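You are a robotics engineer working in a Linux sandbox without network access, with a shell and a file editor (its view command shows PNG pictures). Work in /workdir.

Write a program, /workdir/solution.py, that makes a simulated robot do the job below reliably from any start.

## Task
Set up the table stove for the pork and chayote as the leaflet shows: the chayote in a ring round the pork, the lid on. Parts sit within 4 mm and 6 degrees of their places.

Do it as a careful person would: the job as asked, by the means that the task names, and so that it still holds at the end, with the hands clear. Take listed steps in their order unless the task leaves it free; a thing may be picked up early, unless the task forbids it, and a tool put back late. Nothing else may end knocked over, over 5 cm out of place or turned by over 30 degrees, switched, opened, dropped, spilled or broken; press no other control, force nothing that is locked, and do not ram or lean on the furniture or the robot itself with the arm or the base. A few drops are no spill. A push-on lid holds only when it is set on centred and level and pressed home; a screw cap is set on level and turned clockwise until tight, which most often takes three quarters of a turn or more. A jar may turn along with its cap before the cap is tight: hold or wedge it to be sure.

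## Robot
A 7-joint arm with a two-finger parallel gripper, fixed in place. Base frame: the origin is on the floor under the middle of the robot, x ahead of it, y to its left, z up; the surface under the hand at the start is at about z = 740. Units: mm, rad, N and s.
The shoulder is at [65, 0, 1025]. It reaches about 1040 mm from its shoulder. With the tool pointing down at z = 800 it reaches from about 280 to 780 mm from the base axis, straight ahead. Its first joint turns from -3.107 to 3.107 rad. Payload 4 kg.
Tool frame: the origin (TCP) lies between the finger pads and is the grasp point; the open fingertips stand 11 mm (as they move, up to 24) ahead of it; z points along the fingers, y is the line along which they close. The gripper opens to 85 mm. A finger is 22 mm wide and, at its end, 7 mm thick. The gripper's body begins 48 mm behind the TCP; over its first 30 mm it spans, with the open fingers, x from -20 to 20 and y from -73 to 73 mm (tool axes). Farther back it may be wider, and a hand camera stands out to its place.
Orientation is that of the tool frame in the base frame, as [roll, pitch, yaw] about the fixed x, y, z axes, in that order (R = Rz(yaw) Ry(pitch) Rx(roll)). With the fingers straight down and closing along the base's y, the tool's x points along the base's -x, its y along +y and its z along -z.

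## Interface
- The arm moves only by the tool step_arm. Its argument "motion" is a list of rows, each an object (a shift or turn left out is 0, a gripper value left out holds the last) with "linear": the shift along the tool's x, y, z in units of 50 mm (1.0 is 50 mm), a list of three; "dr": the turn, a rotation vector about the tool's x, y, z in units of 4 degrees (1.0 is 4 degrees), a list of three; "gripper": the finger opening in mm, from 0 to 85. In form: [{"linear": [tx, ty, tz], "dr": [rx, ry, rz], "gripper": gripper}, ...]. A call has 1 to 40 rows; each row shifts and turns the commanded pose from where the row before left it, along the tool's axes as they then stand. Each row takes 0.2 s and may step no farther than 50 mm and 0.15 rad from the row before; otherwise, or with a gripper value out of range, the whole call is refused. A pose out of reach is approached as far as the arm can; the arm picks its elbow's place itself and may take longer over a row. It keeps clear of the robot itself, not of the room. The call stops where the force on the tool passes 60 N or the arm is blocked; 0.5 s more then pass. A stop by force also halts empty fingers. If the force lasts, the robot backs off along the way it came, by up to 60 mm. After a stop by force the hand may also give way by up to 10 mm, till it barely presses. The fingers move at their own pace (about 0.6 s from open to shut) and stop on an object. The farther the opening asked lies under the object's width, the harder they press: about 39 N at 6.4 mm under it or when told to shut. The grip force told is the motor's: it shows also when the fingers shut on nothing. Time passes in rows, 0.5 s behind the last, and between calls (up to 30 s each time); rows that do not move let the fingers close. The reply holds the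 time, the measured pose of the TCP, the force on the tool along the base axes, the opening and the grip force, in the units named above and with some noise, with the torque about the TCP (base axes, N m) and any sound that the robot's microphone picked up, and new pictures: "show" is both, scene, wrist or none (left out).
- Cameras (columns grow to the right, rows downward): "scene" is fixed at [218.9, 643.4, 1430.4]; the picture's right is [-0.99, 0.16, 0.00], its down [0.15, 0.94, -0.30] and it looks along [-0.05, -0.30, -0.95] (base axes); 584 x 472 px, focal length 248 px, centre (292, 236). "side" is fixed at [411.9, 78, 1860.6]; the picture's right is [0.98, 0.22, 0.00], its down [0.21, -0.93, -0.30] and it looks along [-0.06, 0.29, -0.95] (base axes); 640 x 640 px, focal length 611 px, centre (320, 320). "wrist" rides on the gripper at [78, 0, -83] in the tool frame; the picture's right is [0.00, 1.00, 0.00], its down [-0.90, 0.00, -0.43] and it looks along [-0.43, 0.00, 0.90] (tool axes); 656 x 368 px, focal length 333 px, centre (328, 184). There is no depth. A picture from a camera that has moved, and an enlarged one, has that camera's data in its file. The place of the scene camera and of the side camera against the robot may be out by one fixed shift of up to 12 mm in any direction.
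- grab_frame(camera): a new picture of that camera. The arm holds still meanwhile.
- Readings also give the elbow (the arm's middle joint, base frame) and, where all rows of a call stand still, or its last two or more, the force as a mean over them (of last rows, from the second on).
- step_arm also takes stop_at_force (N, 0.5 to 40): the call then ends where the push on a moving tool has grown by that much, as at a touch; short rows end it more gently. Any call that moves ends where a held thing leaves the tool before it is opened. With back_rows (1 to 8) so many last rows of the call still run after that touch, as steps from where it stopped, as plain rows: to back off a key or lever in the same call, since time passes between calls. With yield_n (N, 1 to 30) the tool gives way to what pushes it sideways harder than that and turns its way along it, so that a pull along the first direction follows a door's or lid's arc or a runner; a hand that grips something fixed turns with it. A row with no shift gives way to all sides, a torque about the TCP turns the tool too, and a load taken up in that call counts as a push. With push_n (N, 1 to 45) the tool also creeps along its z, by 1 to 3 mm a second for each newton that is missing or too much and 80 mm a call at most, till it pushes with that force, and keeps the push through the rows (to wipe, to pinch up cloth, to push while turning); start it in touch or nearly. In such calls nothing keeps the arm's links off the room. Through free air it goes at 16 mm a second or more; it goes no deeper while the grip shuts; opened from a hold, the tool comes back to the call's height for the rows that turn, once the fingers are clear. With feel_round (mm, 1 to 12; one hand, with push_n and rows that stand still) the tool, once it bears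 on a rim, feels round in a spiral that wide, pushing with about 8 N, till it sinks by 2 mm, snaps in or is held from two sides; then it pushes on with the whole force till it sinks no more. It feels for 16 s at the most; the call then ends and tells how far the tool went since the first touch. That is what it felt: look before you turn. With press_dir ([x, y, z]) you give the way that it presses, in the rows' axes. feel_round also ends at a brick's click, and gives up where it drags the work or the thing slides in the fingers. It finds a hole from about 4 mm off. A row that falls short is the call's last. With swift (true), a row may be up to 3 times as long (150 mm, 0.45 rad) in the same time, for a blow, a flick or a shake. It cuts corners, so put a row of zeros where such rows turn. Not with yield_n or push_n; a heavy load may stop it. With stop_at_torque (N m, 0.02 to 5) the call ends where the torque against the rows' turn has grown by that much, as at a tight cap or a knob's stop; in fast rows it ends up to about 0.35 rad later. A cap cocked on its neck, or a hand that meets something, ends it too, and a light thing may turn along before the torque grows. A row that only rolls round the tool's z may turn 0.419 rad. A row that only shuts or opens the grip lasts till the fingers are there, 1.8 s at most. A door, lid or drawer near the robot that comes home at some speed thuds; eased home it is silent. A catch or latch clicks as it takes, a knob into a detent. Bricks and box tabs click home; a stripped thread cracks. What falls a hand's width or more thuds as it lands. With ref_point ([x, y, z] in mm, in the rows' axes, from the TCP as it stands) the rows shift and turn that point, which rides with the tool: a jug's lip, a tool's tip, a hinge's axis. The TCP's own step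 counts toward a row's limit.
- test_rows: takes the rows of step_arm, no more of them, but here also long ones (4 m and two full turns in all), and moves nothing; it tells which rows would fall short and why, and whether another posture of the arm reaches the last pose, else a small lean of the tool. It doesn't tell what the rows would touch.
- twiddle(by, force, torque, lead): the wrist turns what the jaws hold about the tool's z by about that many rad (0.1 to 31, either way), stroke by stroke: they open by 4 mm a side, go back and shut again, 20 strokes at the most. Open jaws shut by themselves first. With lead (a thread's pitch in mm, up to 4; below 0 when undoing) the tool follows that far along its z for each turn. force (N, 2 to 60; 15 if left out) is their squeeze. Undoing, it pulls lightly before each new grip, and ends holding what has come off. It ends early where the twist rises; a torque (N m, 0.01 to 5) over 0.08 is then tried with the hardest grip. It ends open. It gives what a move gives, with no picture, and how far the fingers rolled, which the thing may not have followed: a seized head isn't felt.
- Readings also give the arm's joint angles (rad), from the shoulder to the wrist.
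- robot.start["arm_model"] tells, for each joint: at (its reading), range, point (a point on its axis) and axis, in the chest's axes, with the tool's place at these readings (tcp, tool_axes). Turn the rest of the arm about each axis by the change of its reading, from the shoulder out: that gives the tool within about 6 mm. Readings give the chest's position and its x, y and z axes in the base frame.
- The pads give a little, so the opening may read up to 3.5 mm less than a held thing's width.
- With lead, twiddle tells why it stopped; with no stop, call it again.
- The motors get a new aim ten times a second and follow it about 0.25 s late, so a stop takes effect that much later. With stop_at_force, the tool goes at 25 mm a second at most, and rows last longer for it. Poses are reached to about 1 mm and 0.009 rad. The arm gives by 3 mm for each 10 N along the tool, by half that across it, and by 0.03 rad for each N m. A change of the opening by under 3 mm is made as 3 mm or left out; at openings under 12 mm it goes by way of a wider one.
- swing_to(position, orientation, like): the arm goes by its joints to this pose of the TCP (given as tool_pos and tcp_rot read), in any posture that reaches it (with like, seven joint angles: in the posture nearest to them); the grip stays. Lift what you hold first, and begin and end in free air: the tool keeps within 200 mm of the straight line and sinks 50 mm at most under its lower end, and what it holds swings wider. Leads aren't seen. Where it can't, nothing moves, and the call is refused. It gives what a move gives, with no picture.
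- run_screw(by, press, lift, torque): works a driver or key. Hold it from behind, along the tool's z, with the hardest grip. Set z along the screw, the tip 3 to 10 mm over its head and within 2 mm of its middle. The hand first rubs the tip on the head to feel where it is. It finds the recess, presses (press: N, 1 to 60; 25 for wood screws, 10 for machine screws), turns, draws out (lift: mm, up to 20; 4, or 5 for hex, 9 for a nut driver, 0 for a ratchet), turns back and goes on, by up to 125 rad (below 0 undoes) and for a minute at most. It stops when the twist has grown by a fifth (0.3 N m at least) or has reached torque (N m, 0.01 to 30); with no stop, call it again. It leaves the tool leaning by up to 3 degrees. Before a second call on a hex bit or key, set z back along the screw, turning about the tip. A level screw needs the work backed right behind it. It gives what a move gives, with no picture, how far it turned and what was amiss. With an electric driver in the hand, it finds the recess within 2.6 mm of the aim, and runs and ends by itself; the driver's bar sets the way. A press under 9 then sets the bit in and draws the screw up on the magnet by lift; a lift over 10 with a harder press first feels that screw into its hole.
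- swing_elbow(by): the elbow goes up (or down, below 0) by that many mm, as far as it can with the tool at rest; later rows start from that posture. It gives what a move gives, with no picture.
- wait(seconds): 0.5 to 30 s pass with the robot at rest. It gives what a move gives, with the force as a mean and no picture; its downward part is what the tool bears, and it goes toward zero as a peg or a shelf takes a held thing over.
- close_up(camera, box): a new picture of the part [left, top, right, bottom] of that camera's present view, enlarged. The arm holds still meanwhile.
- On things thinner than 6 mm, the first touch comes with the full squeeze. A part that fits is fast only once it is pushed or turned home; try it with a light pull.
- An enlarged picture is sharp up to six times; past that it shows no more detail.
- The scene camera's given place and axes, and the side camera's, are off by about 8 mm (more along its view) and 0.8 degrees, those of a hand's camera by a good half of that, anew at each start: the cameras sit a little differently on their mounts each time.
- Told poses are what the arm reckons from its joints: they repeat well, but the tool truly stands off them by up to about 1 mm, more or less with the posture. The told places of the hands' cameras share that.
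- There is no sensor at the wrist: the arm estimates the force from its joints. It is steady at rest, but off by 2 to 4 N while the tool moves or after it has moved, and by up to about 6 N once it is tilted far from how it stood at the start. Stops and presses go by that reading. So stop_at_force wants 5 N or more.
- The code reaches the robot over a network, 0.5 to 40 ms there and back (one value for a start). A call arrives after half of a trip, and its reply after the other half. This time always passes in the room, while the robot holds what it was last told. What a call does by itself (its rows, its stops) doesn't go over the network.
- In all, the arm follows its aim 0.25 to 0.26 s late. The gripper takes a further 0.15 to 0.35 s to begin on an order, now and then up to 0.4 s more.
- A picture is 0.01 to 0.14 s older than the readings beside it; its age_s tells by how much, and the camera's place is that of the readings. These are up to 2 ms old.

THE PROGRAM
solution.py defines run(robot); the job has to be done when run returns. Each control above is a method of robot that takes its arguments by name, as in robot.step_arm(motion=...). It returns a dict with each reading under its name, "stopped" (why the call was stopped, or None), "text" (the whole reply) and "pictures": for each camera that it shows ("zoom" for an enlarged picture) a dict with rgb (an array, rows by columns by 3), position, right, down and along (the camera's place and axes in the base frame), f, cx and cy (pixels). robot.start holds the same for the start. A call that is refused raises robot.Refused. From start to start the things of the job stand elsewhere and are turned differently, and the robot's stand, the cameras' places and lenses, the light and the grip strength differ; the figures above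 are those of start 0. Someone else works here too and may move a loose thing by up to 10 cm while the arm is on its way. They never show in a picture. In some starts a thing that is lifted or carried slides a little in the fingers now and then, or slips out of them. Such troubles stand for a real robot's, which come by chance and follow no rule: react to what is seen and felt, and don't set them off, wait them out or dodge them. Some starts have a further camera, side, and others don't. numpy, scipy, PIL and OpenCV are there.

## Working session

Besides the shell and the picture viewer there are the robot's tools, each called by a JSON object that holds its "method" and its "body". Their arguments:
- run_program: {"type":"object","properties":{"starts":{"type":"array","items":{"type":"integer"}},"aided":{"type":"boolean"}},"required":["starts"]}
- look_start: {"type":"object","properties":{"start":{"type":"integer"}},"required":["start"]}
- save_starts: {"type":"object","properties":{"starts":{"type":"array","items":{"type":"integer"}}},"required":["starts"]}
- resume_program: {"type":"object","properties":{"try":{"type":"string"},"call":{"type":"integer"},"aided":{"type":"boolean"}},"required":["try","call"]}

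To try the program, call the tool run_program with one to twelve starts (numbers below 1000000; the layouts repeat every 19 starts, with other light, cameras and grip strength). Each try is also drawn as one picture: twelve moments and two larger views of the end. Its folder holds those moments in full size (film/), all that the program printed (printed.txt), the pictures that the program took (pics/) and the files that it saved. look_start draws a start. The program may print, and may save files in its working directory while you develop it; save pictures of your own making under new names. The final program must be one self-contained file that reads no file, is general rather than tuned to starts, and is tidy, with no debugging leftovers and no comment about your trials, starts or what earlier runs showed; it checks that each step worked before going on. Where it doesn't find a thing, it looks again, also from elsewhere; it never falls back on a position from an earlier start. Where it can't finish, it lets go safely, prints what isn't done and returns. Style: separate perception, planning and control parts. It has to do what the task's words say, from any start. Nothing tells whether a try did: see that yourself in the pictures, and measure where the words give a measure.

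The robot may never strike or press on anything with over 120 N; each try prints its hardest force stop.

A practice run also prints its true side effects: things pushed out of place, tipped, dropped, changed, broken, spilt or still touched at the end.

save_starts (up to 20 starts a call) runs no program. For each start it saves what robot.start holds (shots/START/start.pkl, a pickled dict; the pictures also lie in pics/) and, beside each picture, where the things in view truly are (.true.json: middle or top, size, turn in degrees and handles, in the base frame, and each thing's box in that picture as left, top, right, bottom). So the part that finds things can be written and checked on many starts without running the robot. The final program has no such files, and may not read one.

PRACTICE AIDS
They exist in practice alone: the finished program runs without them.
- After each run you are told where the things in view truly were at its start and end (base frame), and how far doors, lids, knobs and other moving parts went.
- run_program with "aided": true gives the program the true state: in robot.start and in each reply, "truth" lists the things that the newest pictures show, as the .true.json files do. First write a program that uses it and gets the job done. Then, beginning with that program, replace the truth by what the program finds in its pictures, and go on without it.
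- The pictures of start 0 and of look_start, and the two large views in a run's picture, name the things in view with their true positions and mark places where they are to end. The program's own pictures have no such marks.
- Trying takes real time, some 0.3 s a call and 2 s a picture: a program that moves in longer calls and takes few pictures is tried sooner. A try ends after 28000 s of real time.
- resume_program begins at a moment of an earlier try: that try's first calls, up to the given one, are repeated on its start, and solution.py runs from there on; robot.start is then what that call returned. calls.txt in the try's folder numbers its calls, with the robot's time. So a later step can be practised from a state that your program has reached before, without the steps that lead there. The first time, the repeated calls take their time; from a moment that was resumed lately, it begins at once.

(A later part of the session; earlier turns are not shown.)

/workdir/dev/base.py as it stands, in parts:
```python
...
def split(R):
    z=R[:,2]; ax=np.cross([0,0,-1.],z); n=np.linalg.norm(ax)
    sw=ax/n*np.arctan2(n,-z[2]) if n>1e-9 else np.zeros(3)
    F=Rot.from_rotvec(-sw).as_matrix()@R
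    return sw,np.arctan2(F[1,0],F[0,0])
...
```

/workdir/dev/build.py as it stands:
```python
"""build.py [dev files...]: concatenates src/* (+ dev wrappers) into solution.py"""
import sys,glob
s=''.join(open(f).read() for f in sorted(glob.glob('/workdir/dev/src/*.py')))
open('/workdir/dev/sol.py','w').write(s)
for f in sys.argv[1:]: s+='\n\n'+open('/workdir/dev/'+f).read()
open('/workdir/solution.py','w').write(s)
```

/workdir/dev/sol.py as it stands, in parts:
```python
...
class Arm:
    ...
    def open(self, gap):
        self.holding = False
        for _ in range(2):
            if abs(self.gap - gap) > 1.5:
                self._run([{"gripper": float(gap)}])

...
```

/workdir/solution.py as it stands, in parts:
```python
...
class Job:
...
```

View /workdir/runs/021_start110/film.png

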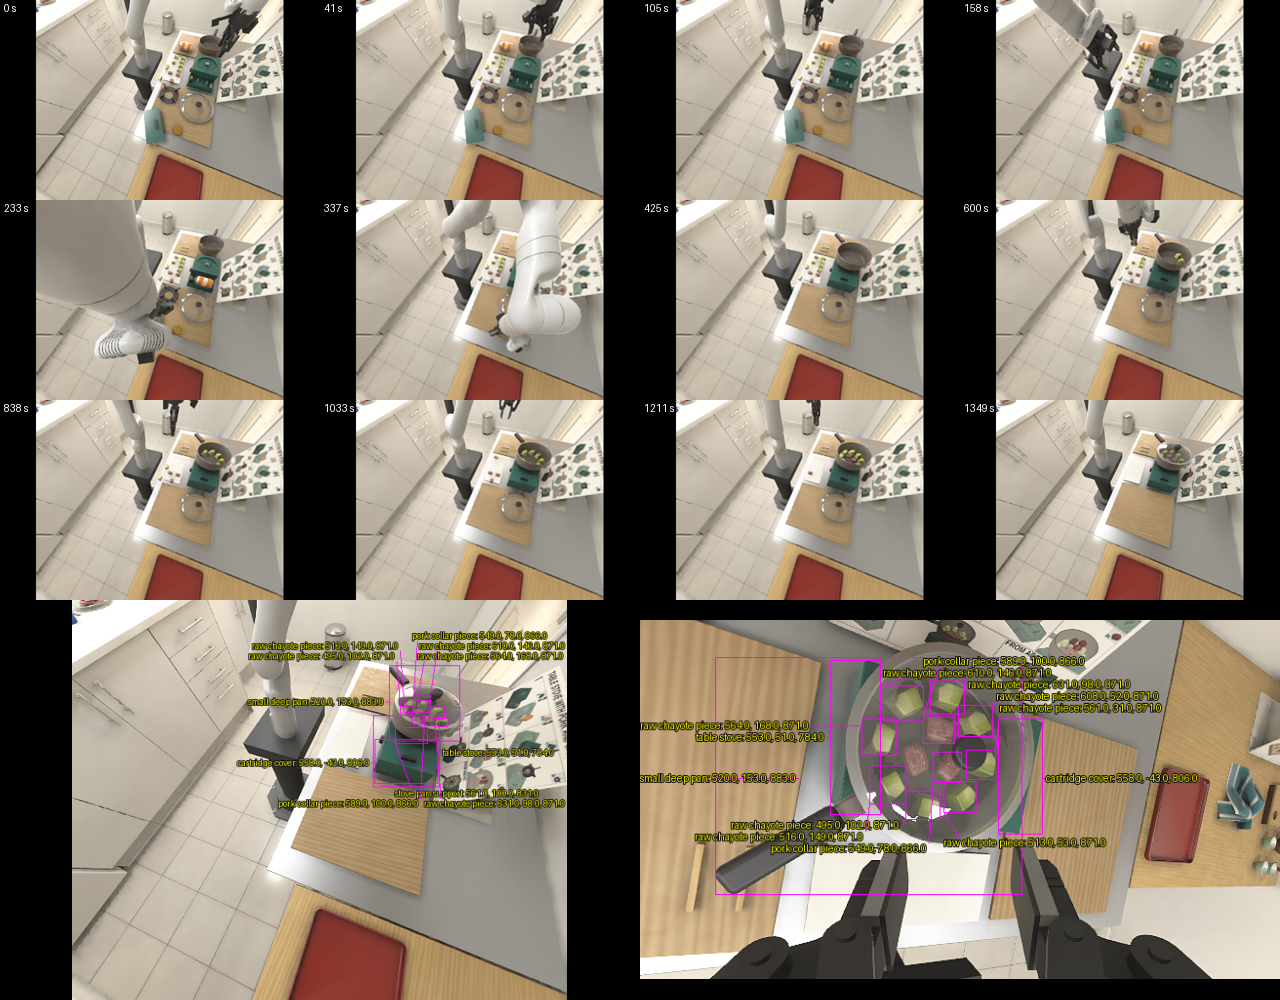

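```bash
cd /workdir/dev && python - <<'E'
import glob,cv2,numpy as np,itertools,json
ims=[]
for d in sorted(glob.glob('/workdir/runs/021_*')):
    fs=sorted(glob.glob(d+'/pics/*.png')); fs=[f for f in fs if 'wrist' in f or 'zoom' in f]
    im=cv2.imread(fs[-2])[:,130:530].copy(); cv2.putText(im,d[-3:],(5,22),0,0.8,(0,0,255),2); ims.append(im)
    seq=[(k,list(g)) for k,g in itertools.groupby(fs,key=lambda f:f.split('_')[-1][0])]
    print(d[-3:],' '.join('%s%d'%(k,len(g))+('@'+g[0].split('/')[-1][:3] if k=='w' else '') for k,g in seq))
cv2.imwrite('/tmp/ends.png',np.vstack([np.hstack(ims[i:i+4]) for i in (0,4,8)]))
print(open(fs[-1][:-3]+'json').read())
E
```

```text
105 w19@000 z20 w3@115 z6 w5@148 z3 w3@172 z6 w3@206 z6 w3@238 z6 w3@272 z115 w3@695 z3
106 w19@000 z27 w3@118 z6 w3@151 z6 w3@185 z6 w3@216 z6 w3@248 z105 w3@598 z3
107 w19@000 z24 w3@123 z6 w3@157 z6 w3@192 z6 w3@225 z6 w3@257 z6 w3@291 z6 w3@323 z103 w1@690 z6 w3@706 z6 w3@727 z3
108 w19@000 z23 w3@118 z6 w3@152 z6 w3@186 z6 w3@220 z6 w3@255 z111 w3@668 z3
109 w19@000 z24 w3@117 z6 w5@152 z3 w3@178 z6 w1@209 z3 w3@221 z3 w3@235 z6 w3@267 z6 w3@298 z114 w3@697 z3
110 w19@000 z27 w3@121 z6 w3@153 z6 w3@185 z6 w3@216 z6 w3@247 z6 w3@277 z132 w1@720 z6 w3@737 z6 w3@757 z3
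111 w19@000 z27 w3@125 z6 w3@157 z6 w3@190 z6 w5@224 z3 w3@247 z9 w3@285 z3 w3@309 z105 w3@668 z3
112 w19@000 z24 w3@114 z6 w3@147 z6 w3@180 z6 w3@212 z6 w3@242 z105 w3@607 z3
113 w19@000 z24 w3@120 z6 w3@154 z6 w3@188 z6 w3@221 z6 w3@255 z104 w3@637 z3
114 w19@000 z27 w3@126 z6 w3@160 z6 w3@192 z6 w3@226 z12 w3@285 z105 w3@656 z3
116 w19@000 z24 w3@116 z6 w3@146 z3 w3@161 z3 w3@178 z6 w3@210 z6 w3@243 z12 w3@302 z6 w3@333 z105 w3@703 z3
119 w19@000 z21 w3@116 z6 w3@150 z6 w3@183 z6 w3@217 z6 w3@251 z105 w3@641 z3
{"position": [439.0, 535.0, 1236.2], "right": [0.8243, -0.3131, -0.4716], "down": [-0.2851, -0.9494, 0.1321], "along": [-0.4891, 0.0255, -0.8718], "f": 467.9, "cx": 328.7, "cy": 254.2, "age_s": 0.117}
```

View /tmp/ends.png

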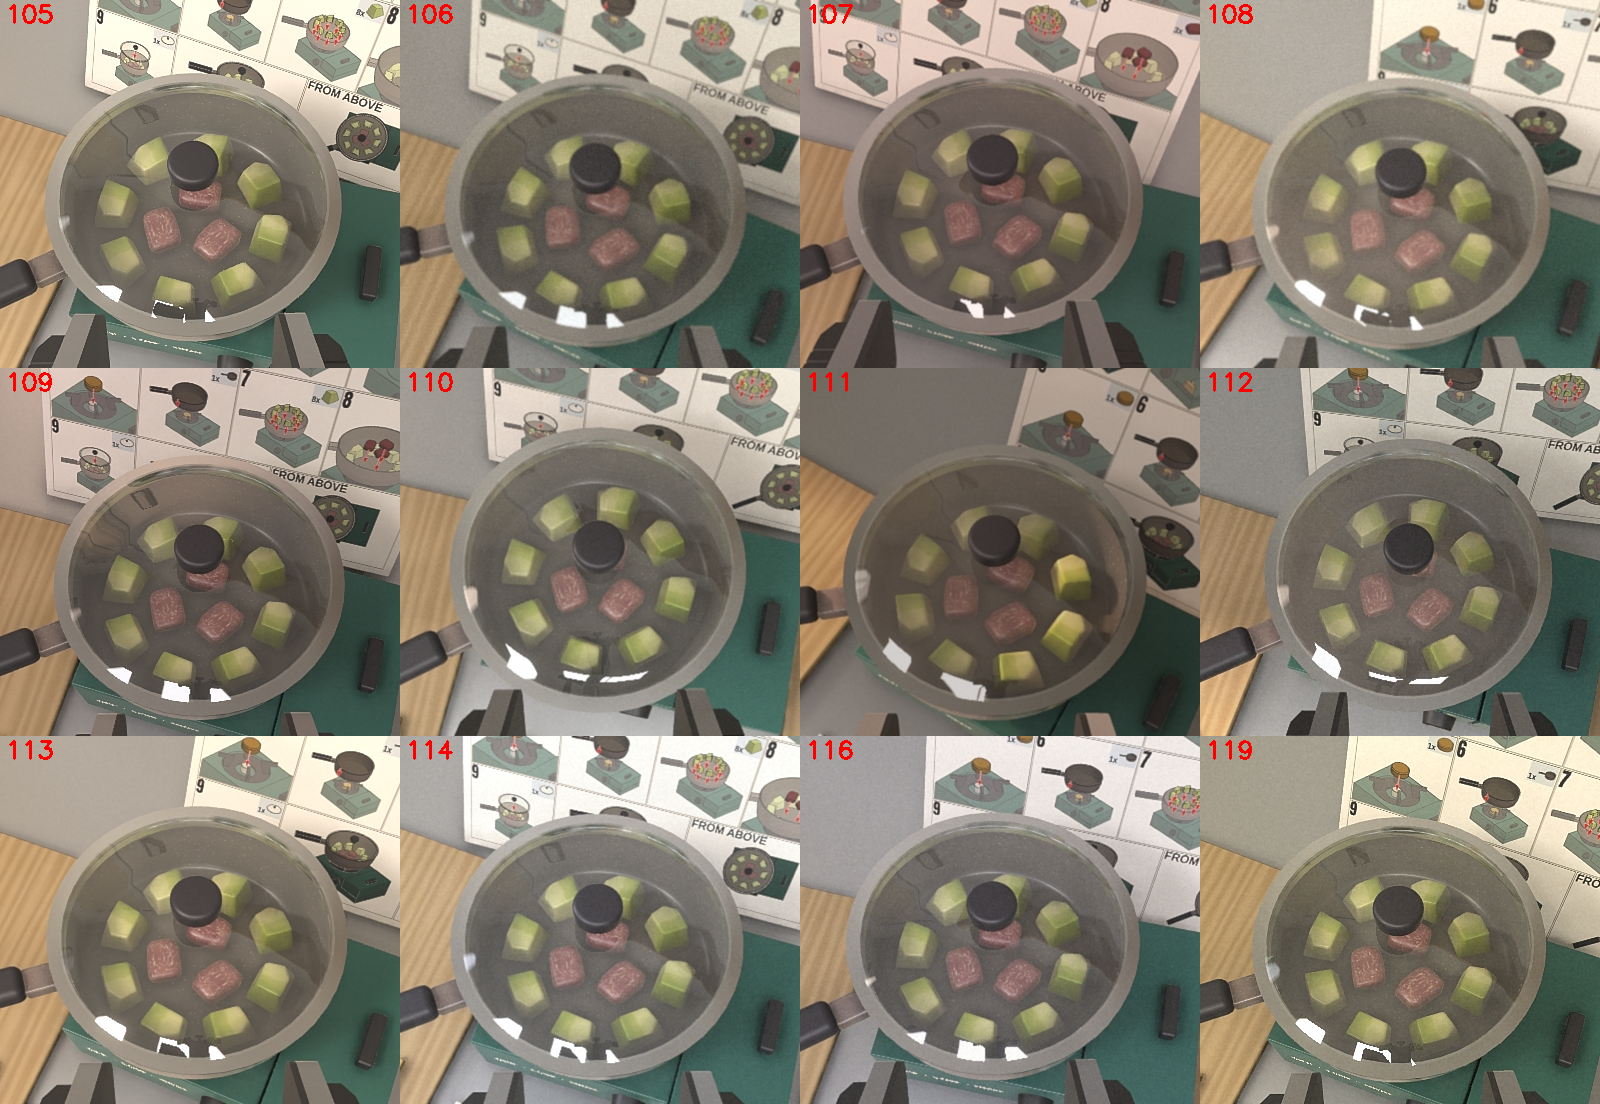

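```bash
cd /workdir/dev && cat > strip.py <<'E'
import glob,cv2,numpy as np,sys
rows=[]
for a in sys.argv[2:]:
    s,lo,hi=a.split(':'); d=sorted(glob.glob(f'/workdir/runs/*_start{s}'))[-1]; ims=[]
    for f in sorted(glob.glob(d+'/pics/*.png')):
        n=f.split('/')[-1]
        if int(lo)<=int(n[:3])<=int(hi):
            im=cv2.resize(cv2.imread(f),(328,184),interpolation=cv2.INTER_AREA); cv2.putText(im,s+' '+n[:5],(3,15),0,0.55,(0,0,255),2); ims.append(im)
    ims+=[np.zeros_like(ims[0])]*(-len(ims)%6)
    rows+=[np.hstack(ims[i:i+6]) for i in range(0,len(ims),6)]
cv2.imwrite(sys.argv[1],np.vstack(rows))
E
python strip.py /tmp/inc1.png 105:148:165 109:152:170 111:224:240 109:209:220 107:690:700 110:720:730; python strip.py /tmp/inc2.png 116:138:196 111:258:318; sed -n '104,150p' ../runs/021_start116/calls.txt | awk '{printf "%s:%s:%s ",$1,$2,substr($4,1,5)}'
```

```text
104:203.2:step_ 105:204.3:step_ 106:206.1:step_ 107:208.0:step_ 108:209.9:step_ 109:209.9:close 110:212.7:step_ 111:212.7:close 112:215.2:step_ 113:215.2:close 114:219.3:step_ 115:219.3:close 116:222.2:step_ 117:222.2:close 118:228.3:step_ 119:228.3:close 120:231.2:step_ 121:231.2:grab_ 122:233.4:step_ 123:233.4:grab_ 124:236.4:step_ 125:236.4:grab_ 126:241.0:step_ 127:241.1:close 128:244.2:step_ 129:249.7:swing 130:249.7:close 131:252.9:step_ 132:253.0:close 133:255.1:step_ 134:255.2:grab_ 135:257.1:step_ 136:257.2:grab_ 137:259.4:step_ 138:259.4:grab_ 139:264.0:step_ 140:264.0:close 141:268.6:step_ 142:273.2:swing 143:273.2:close 144:275.6:step_ 145:275.6:close 146:278.7:step_ 147:279.8:step_ 148:282.2:step_ 149:282.2:grab_ 150:285.9:step_ 
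```

View /tmp/inc1.png

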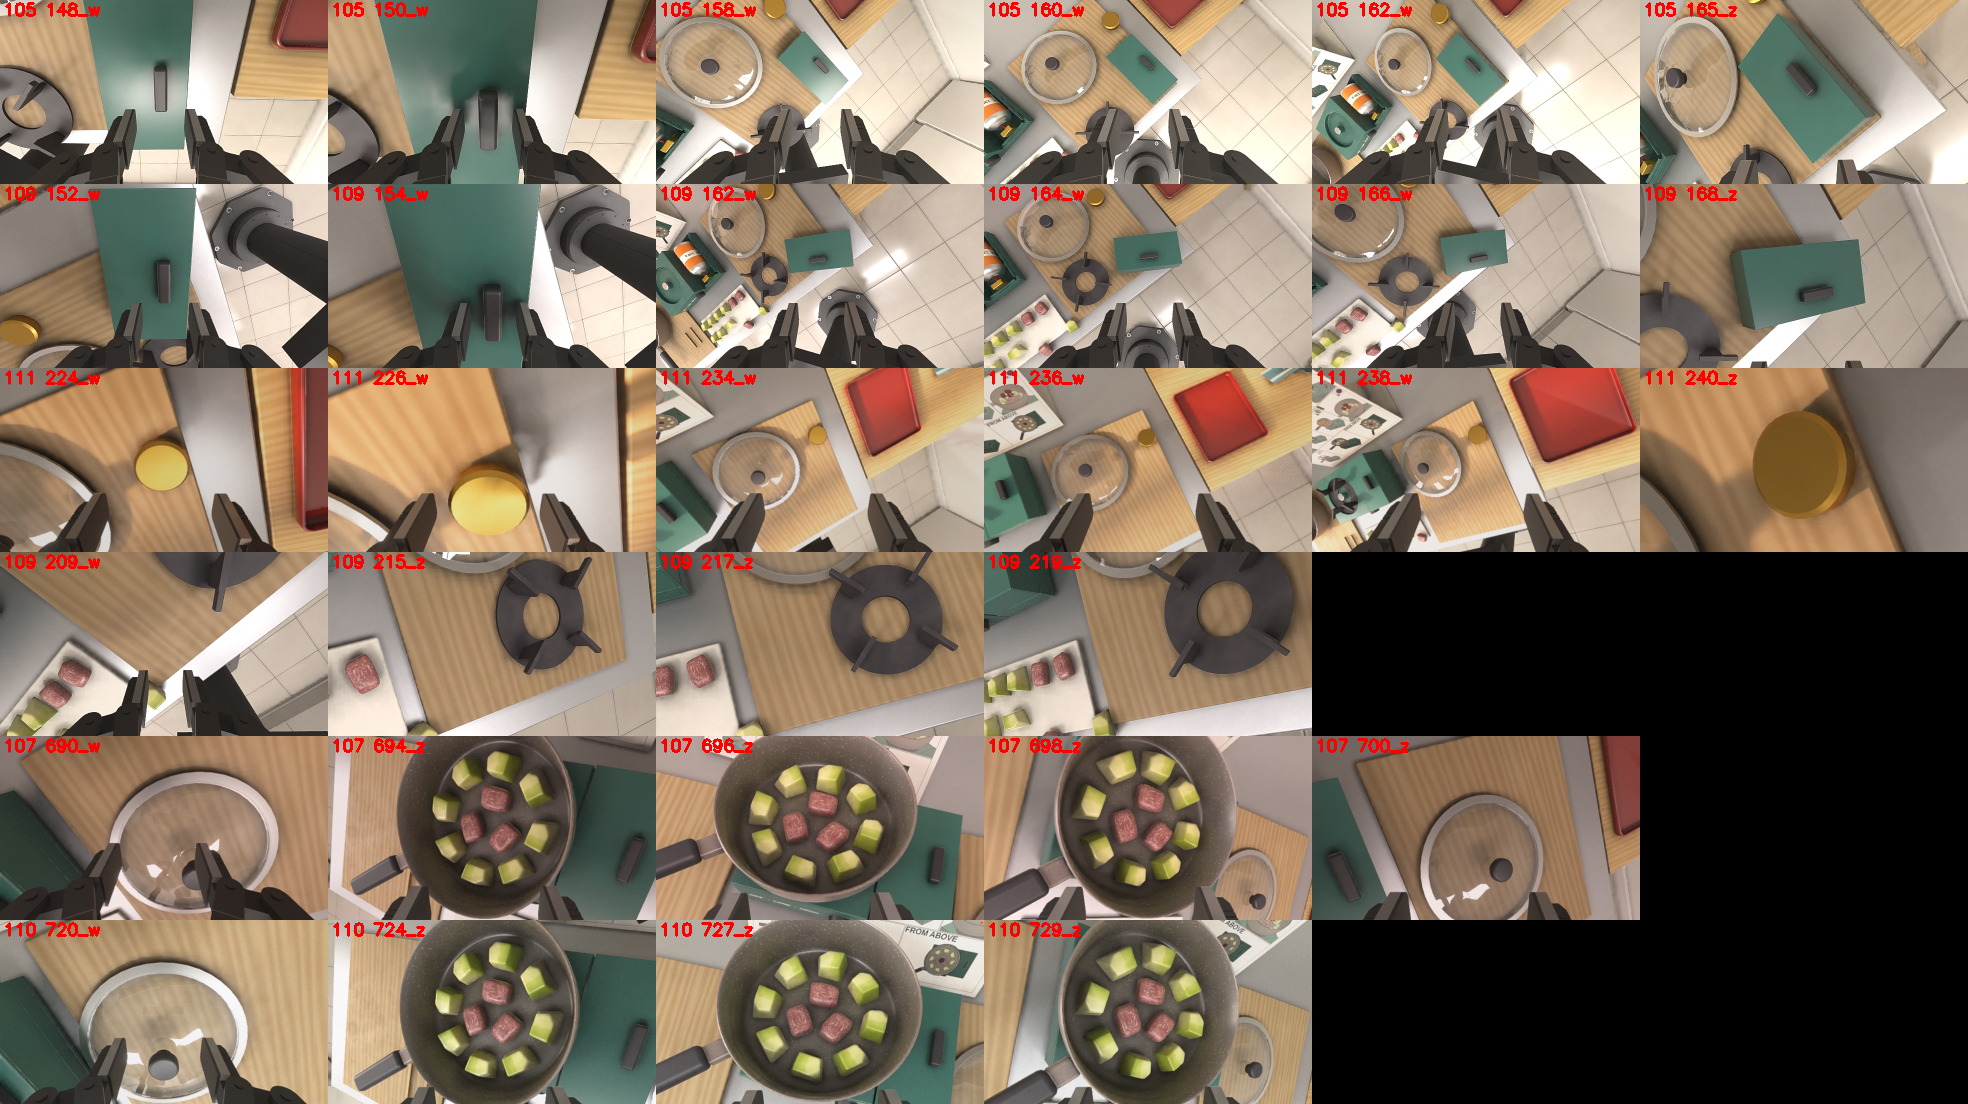

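View /tmp/inc2.png

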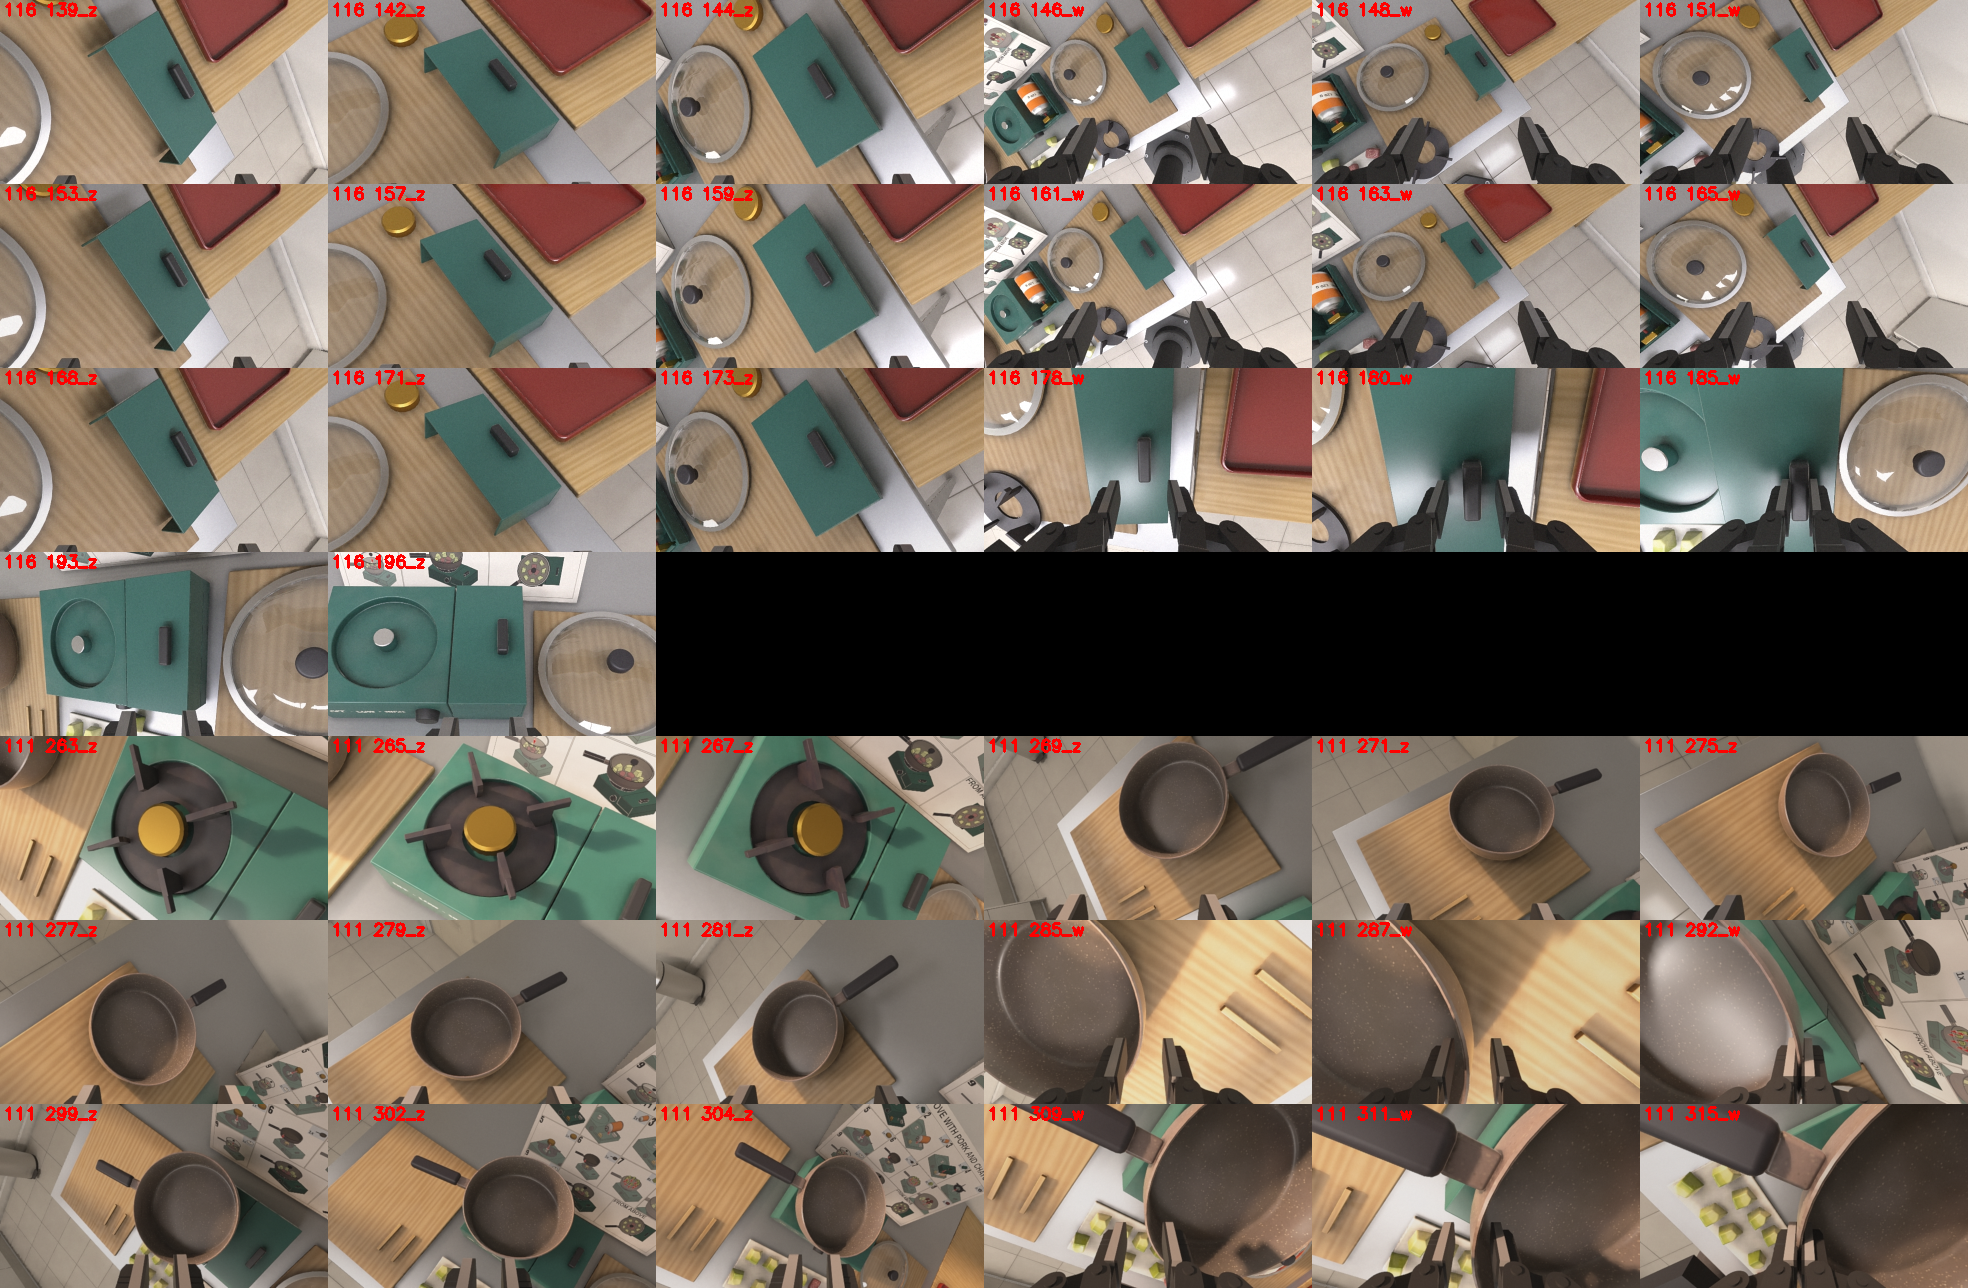

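```bash
cd /workdir/dev && cat > stop2.py <<'E'
_init=Job.__init__
def _init2(s,r):
    _init(s,r); s.places=s.places[:2]
Job.__init__=_init2
E
python build.py logwrap.py trace.py stop2.py
```

```text
(no output)
```

{"method": "run_program", "body": {"starts": [116], "aided": true}}

```text
start 116: the program ran to its end; ended at 315 s after 168 calls; force stops 0; side effects: none; picture: runs/022_start116/film.png
truly, at the start (base frame, mm): table stove middle [434.0, 568.0, 784.0], turned -42.0 degrees; gas cartridge middle [90.0, 608.0, 783.0], turned -44.0 degrees; cartridge cover middle [709.0, 124.0, 782.0], turned -45.0 degrees; stove pan support middle [434.0, 216.0, 771.0], turned -45.0 degrees; brass burner head middle [809.0, 286.0, 758.0], turned -32.0 degrees; small deep pan middle [66.0, 797.0, 781.0], turned -44.0 degrees; raw chayote piece middle [211.0, 533.0, 764.0], turned 45.0 degrees; raw chayote piece middle [315.0, 276.0, 761.0], turned -16.0 degrees; raw chayote piece middle [246.0, 499.0, 764.0], turned 37.0 degrees; raw chayote piece middle [200.0, 453.0, 764.0], turned 45.0 degrees; raw chayote piece middle [167.0, 498.0, 764.0], turned -34.0 degrees; raw chayote piece middle [235.0, 419.0, 764.0], turned 37.0 degrees; raw chayote piece middle [351.0, 461.0, 760.0], turned -134.0 degrees; raw chayote piece middle [269.0, 384.0, 764.0], turned 53.0 degrees; pork collar piece middle [349.0, 394.0, 759.0], turned 37.0 degrees; pork collar piece middle [304.0, 349.0, 759.0], turned 45.0 degrees
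truly, at the end (base frame, mm): table stove middle [434.0, 568.0, 784.0], turned -42.0 degrees; gas cartridge middle [510.0, 509.0, 785.0], turned -42.0 degrees; cartridge cover middle [508.0, 511.0, 806.0], turned -42.0 degrees; stove pan support middle [434.0, 216.0, 771.0], turned -45.0 degrees; brass burner head middle [809.0, 286.0, 758.0], turned -32.0 degrees; small deep pan middle [66.0, 797.0, 781.0], turned -45.0 degrees; raw chayote piece middle [211.0, 533.0, 764.0], turned 45.0 degrees; raw chayote piece middle [315.0, 276.0, 761.0], turned -16.0 degrees; raw chayote piece middle [246.0, 499.0, 764.0], turned 37.0 degrees; raw chayote piece middle [200.0, 453.0, 764.0], turned 45.0 degrees; raw chayote piece middle [167.0, 498.0, 764.0], turned -34.0 degrees; raw chayote piece middle [235.0, 419.0, 764.0], turned 37.0 degrees; raw chayote piece middle [351.0, 461.0, 760.0], turned -134.0 degrees; raw chayote piece middle [269.0, 384.0, 764.0], turned 53.0 degrees; pork collar piece middle [349.0, 394.0, 759.0], turned 37.0 degrees; pork collar piece middle [304.0, 349.0, 759.0], turned 45.0 degrees
```

```bash
cd /workdir/dev && cp final_021.py ../solution.py; grep -v find_food ../runs/022_start116/dev.txt | sed 's/  */ /g' | cut -c1-220
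```

```text
#39 calibrate 1 -0.06 [2.86, -0.79, -4.79, -0.23, 0.29, 0.34, 0.03, -0.01, -0.01, -0.01, -0.09] [438.6 574.3 739. ] y-42.1 t0.0 ERR [ 0.5 0.7 -1. ] yaw -0.2 tilt 0/0
#39 calibrate 1 -0.06 [2.86, -0.79, -4.79, -0.23, 0.29, 0.34, 0.03, -0.01, -0.01, -0.01, -0.09] [438.6 574.3 739. ] y-42.1 t0.0 ERR [ 0.5 0.7 -1. ] yaw -0.2 tilt 0/0
#39 find_stove 0.92
#39 find_part pan 0.81 [112.8 847.4 751. ] y-44.8 t1.7 ERR [0.4 1.7 0.2] yaw -0.9 tilt 2/0
#39 find_part cartridge cover 0.73 [706.9 127.9 750.5] y-45.1 t9.0 ERR [ 1.5 -0.4 0.1] yaw -0.2 tilt 9/13
#39 find_part lid 0.89 [636.6 372. 748.8] y-0.0 t0.5 
#39 find_part pan support 0.74 [434.5 217.5 748.5] y45.6 t0.0 ERR [ 0.7 1.1 -1.5] yaw 0.6 tilt 0/0
#39 find_part gas cartridge 0.88 [ 88.9 609.4 782.1] y-44.4 t0.3 ERR [-0.5 1.3 -0.9] yaw -0.4 tilt 0/2
#39 find_part burner head 0.58 [810.8 287.5 747.1] y-0.3 t10.6 ERR [ 0.7 0.3 -3. ] yaw -0.3 tilt 11/0
#39 calibrate 7 -0.03 [2.89, -0.56, -4.6, -0.19, 0.28, 0.34, 0.02, 0.02, 0.02, -0.01, -0.1] [438.7 573.9 738.8] y-42.1 t0.0 ERR [ 0.3 0.5 -1.2] yaw -0.2 tilt 0/0
#86 calibrate 18 -0.01 [2.99, 0.02, -5.02, -0.12, 0.25, 0.38, 0.0, 0.07, 0.02, 0.03, -0.05] [439.3 573. 739.3] y-42.2 t0.0 ERR [ 0.6 -0.2 -0.7] yaw -0.2 tilt 0/0
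#93 inspect gas cartridge [83] [ 89.7 608.4 782.3] y-44.5 t0.0 ERR [-0.2 0.4 -0.7] yaw -0.5 tilt 0/2
#93 TRANSFER gas cartridge cost 4.1/0.3 w 66.6 open 85 lean 3/3 reach 613/695 [ 0.8 12. 14.8] 55.0
#96 glance gas car 0.85 [ 0.1 0.2 0.7 0.2 -0. 0. ]
#98 glance gas car 0.88 [0.3 0.1 0.2 0.2 0. 0. ]
#99 close 0.0 -> 65.5 27.4
#102 glance gas car 0.95 [ 0.2 0.4 0.4 0.2 0. -0. ]
#102 put change [ 1. 0. -0.3 0.2 0.2 0.1] hold ERR [ 0.3 -0.5 -0.5] yaw 0.2 tilt 1/2
#105 set_down [ 0.4 0.8 -0.2] 65.5 27.2 [-0.2, -0.3, 1.5]
#114 stands stove 0.75 [-0.1 -0.1 0. -0. -0. -0. ]
#114 inspect gas cartridge [88] [510. 509.1 784.7] y-42.4 t0.0 ERR [ 0.1 0.1 -0.3] yaw -0.4 tilt 0/3
#114 => misfit 1.4 0.2 [-0.7 1.2 0.4] ERR [ 0.1 0.1 -0.3] yaw -0.4 tilt 0/3 [88] 
#121 !! inspect LOST cartridge cover [46] [706.3 126.5 751.1] y-45.2 t9.1 ERR [ 0.8 -1.1 0.7] yaw -0.2 tilt 9/13
#121 !! search cartridge cover [706.3 126.5 751.1]
#127 find_part cartridge cover 0.61 [717.4 115.1 754.9] y-45.2 t7.4 ERR [ 5.6 -6. 4.6] yaw -0.2 tilt 7/13
#133 !! inspect LOST cartridge cover [42] [717.4 115.1 754.9] y-45.2 t7.4 ERR [ 5.6 -6. 4.6] yaw -0.2 tilt 7/13
#133 !! search cartridge cover [717.4 115.1 754.9]
#139 find_part cartridge cover 0.89 [704.8 128.2 748.5] y-45.2 t11.8 ERR [ 0.4 -0.6 -2.2] yaw -0.2 tilt 12/13
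#146 inspect cartridge cover [75] [704.4 128.6 749.9] y-45.2 t11.9 ERR [ 0.1 -0.2 -0.8] yaw -0.2 tilt 12/13
#146 TRANSFER cartridge cover cost 3.4/0.8 w 14.0 open 38 lean 13/6 reach 697/658 [19. -2.6 78.2] 55.0
#150 glance cartrid 0.94 [-0.8 0.1 0.8 -0.2 0.8 0.1]
#152 glance cartrid 0.93 [-1. 0.6 0.1 0.3 1.2 -0. ]
#153 close 0.0 -> 13.9 27.5
#156 glance cartrid 0.77 [-0.6 0.4 0.2 -0. 1.1 -0.4]
#156 put change [ 0.5 0. -0.6 0.1 -0.1 0. ] hold ERR [ 0.5 -0.4 -0.7] yaw -0.0 tilt 0/1
#159 set_down [0.2 0.5 0.2] 13.9 27.7 [-0.4, -0.7, 0.9]
#168 stands stove 0.86 [-0.2 -0.2 0. -0. 0. 0. ]
#168 inspect cartridge cover [83] [508.4 511. 773.6] y-42.5 t0.0 ERR [ 0.5 -0.1 -0.4] yaw -0.5 tilt 0/0
#168 => misfit 0.8 0.3 [-0.6 0.5 0.6] ERR [ 0.5 -0.1 -0.4] yaw -0.5 tilt 0/0 [83] 
The stove is set up; each part was measured in its place.
#168 END t 315.3 cpu 56 pics 70
```

```bash
cd /workdir; cmp solution.py dev/final_021.py && echo same; wc solution.py; ls; ls dev dev/src
```

```text
same
 1986 10498 88402 solution.py
dev
pics
runs
shots
solution.py
start0
dev:
above.png
b1.py
b2.py
base.py
bias.py
bias2.pkl
bias2.py
build.py
calls.py
chain.py
core.py
ed.py
fa.py
fb.py
fg.py
fg2.py
final_021.py
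food.npz
food2.npz
jo.py
leaf.png
leafr.png
lib.py
logwrap.py
m1.py
m2.py
m3.py
measure.py
mont.py
off.py
p1.py
p2.py
p3.py
prof.py
rep.py
rep.sh
seg.sh
sol.py
sol_019.py
src
src_019
stitch.py
stop2.py
strip.py
sv.py
t1.py
t2.py
t3.py
t4.py
t5.py
trace.py
verify.py
why.py
x_survey.py

dev/src:
1_geometry.py
2_models.py
3_perception.py
4_planning.py
5_control.py
6_job.py
```

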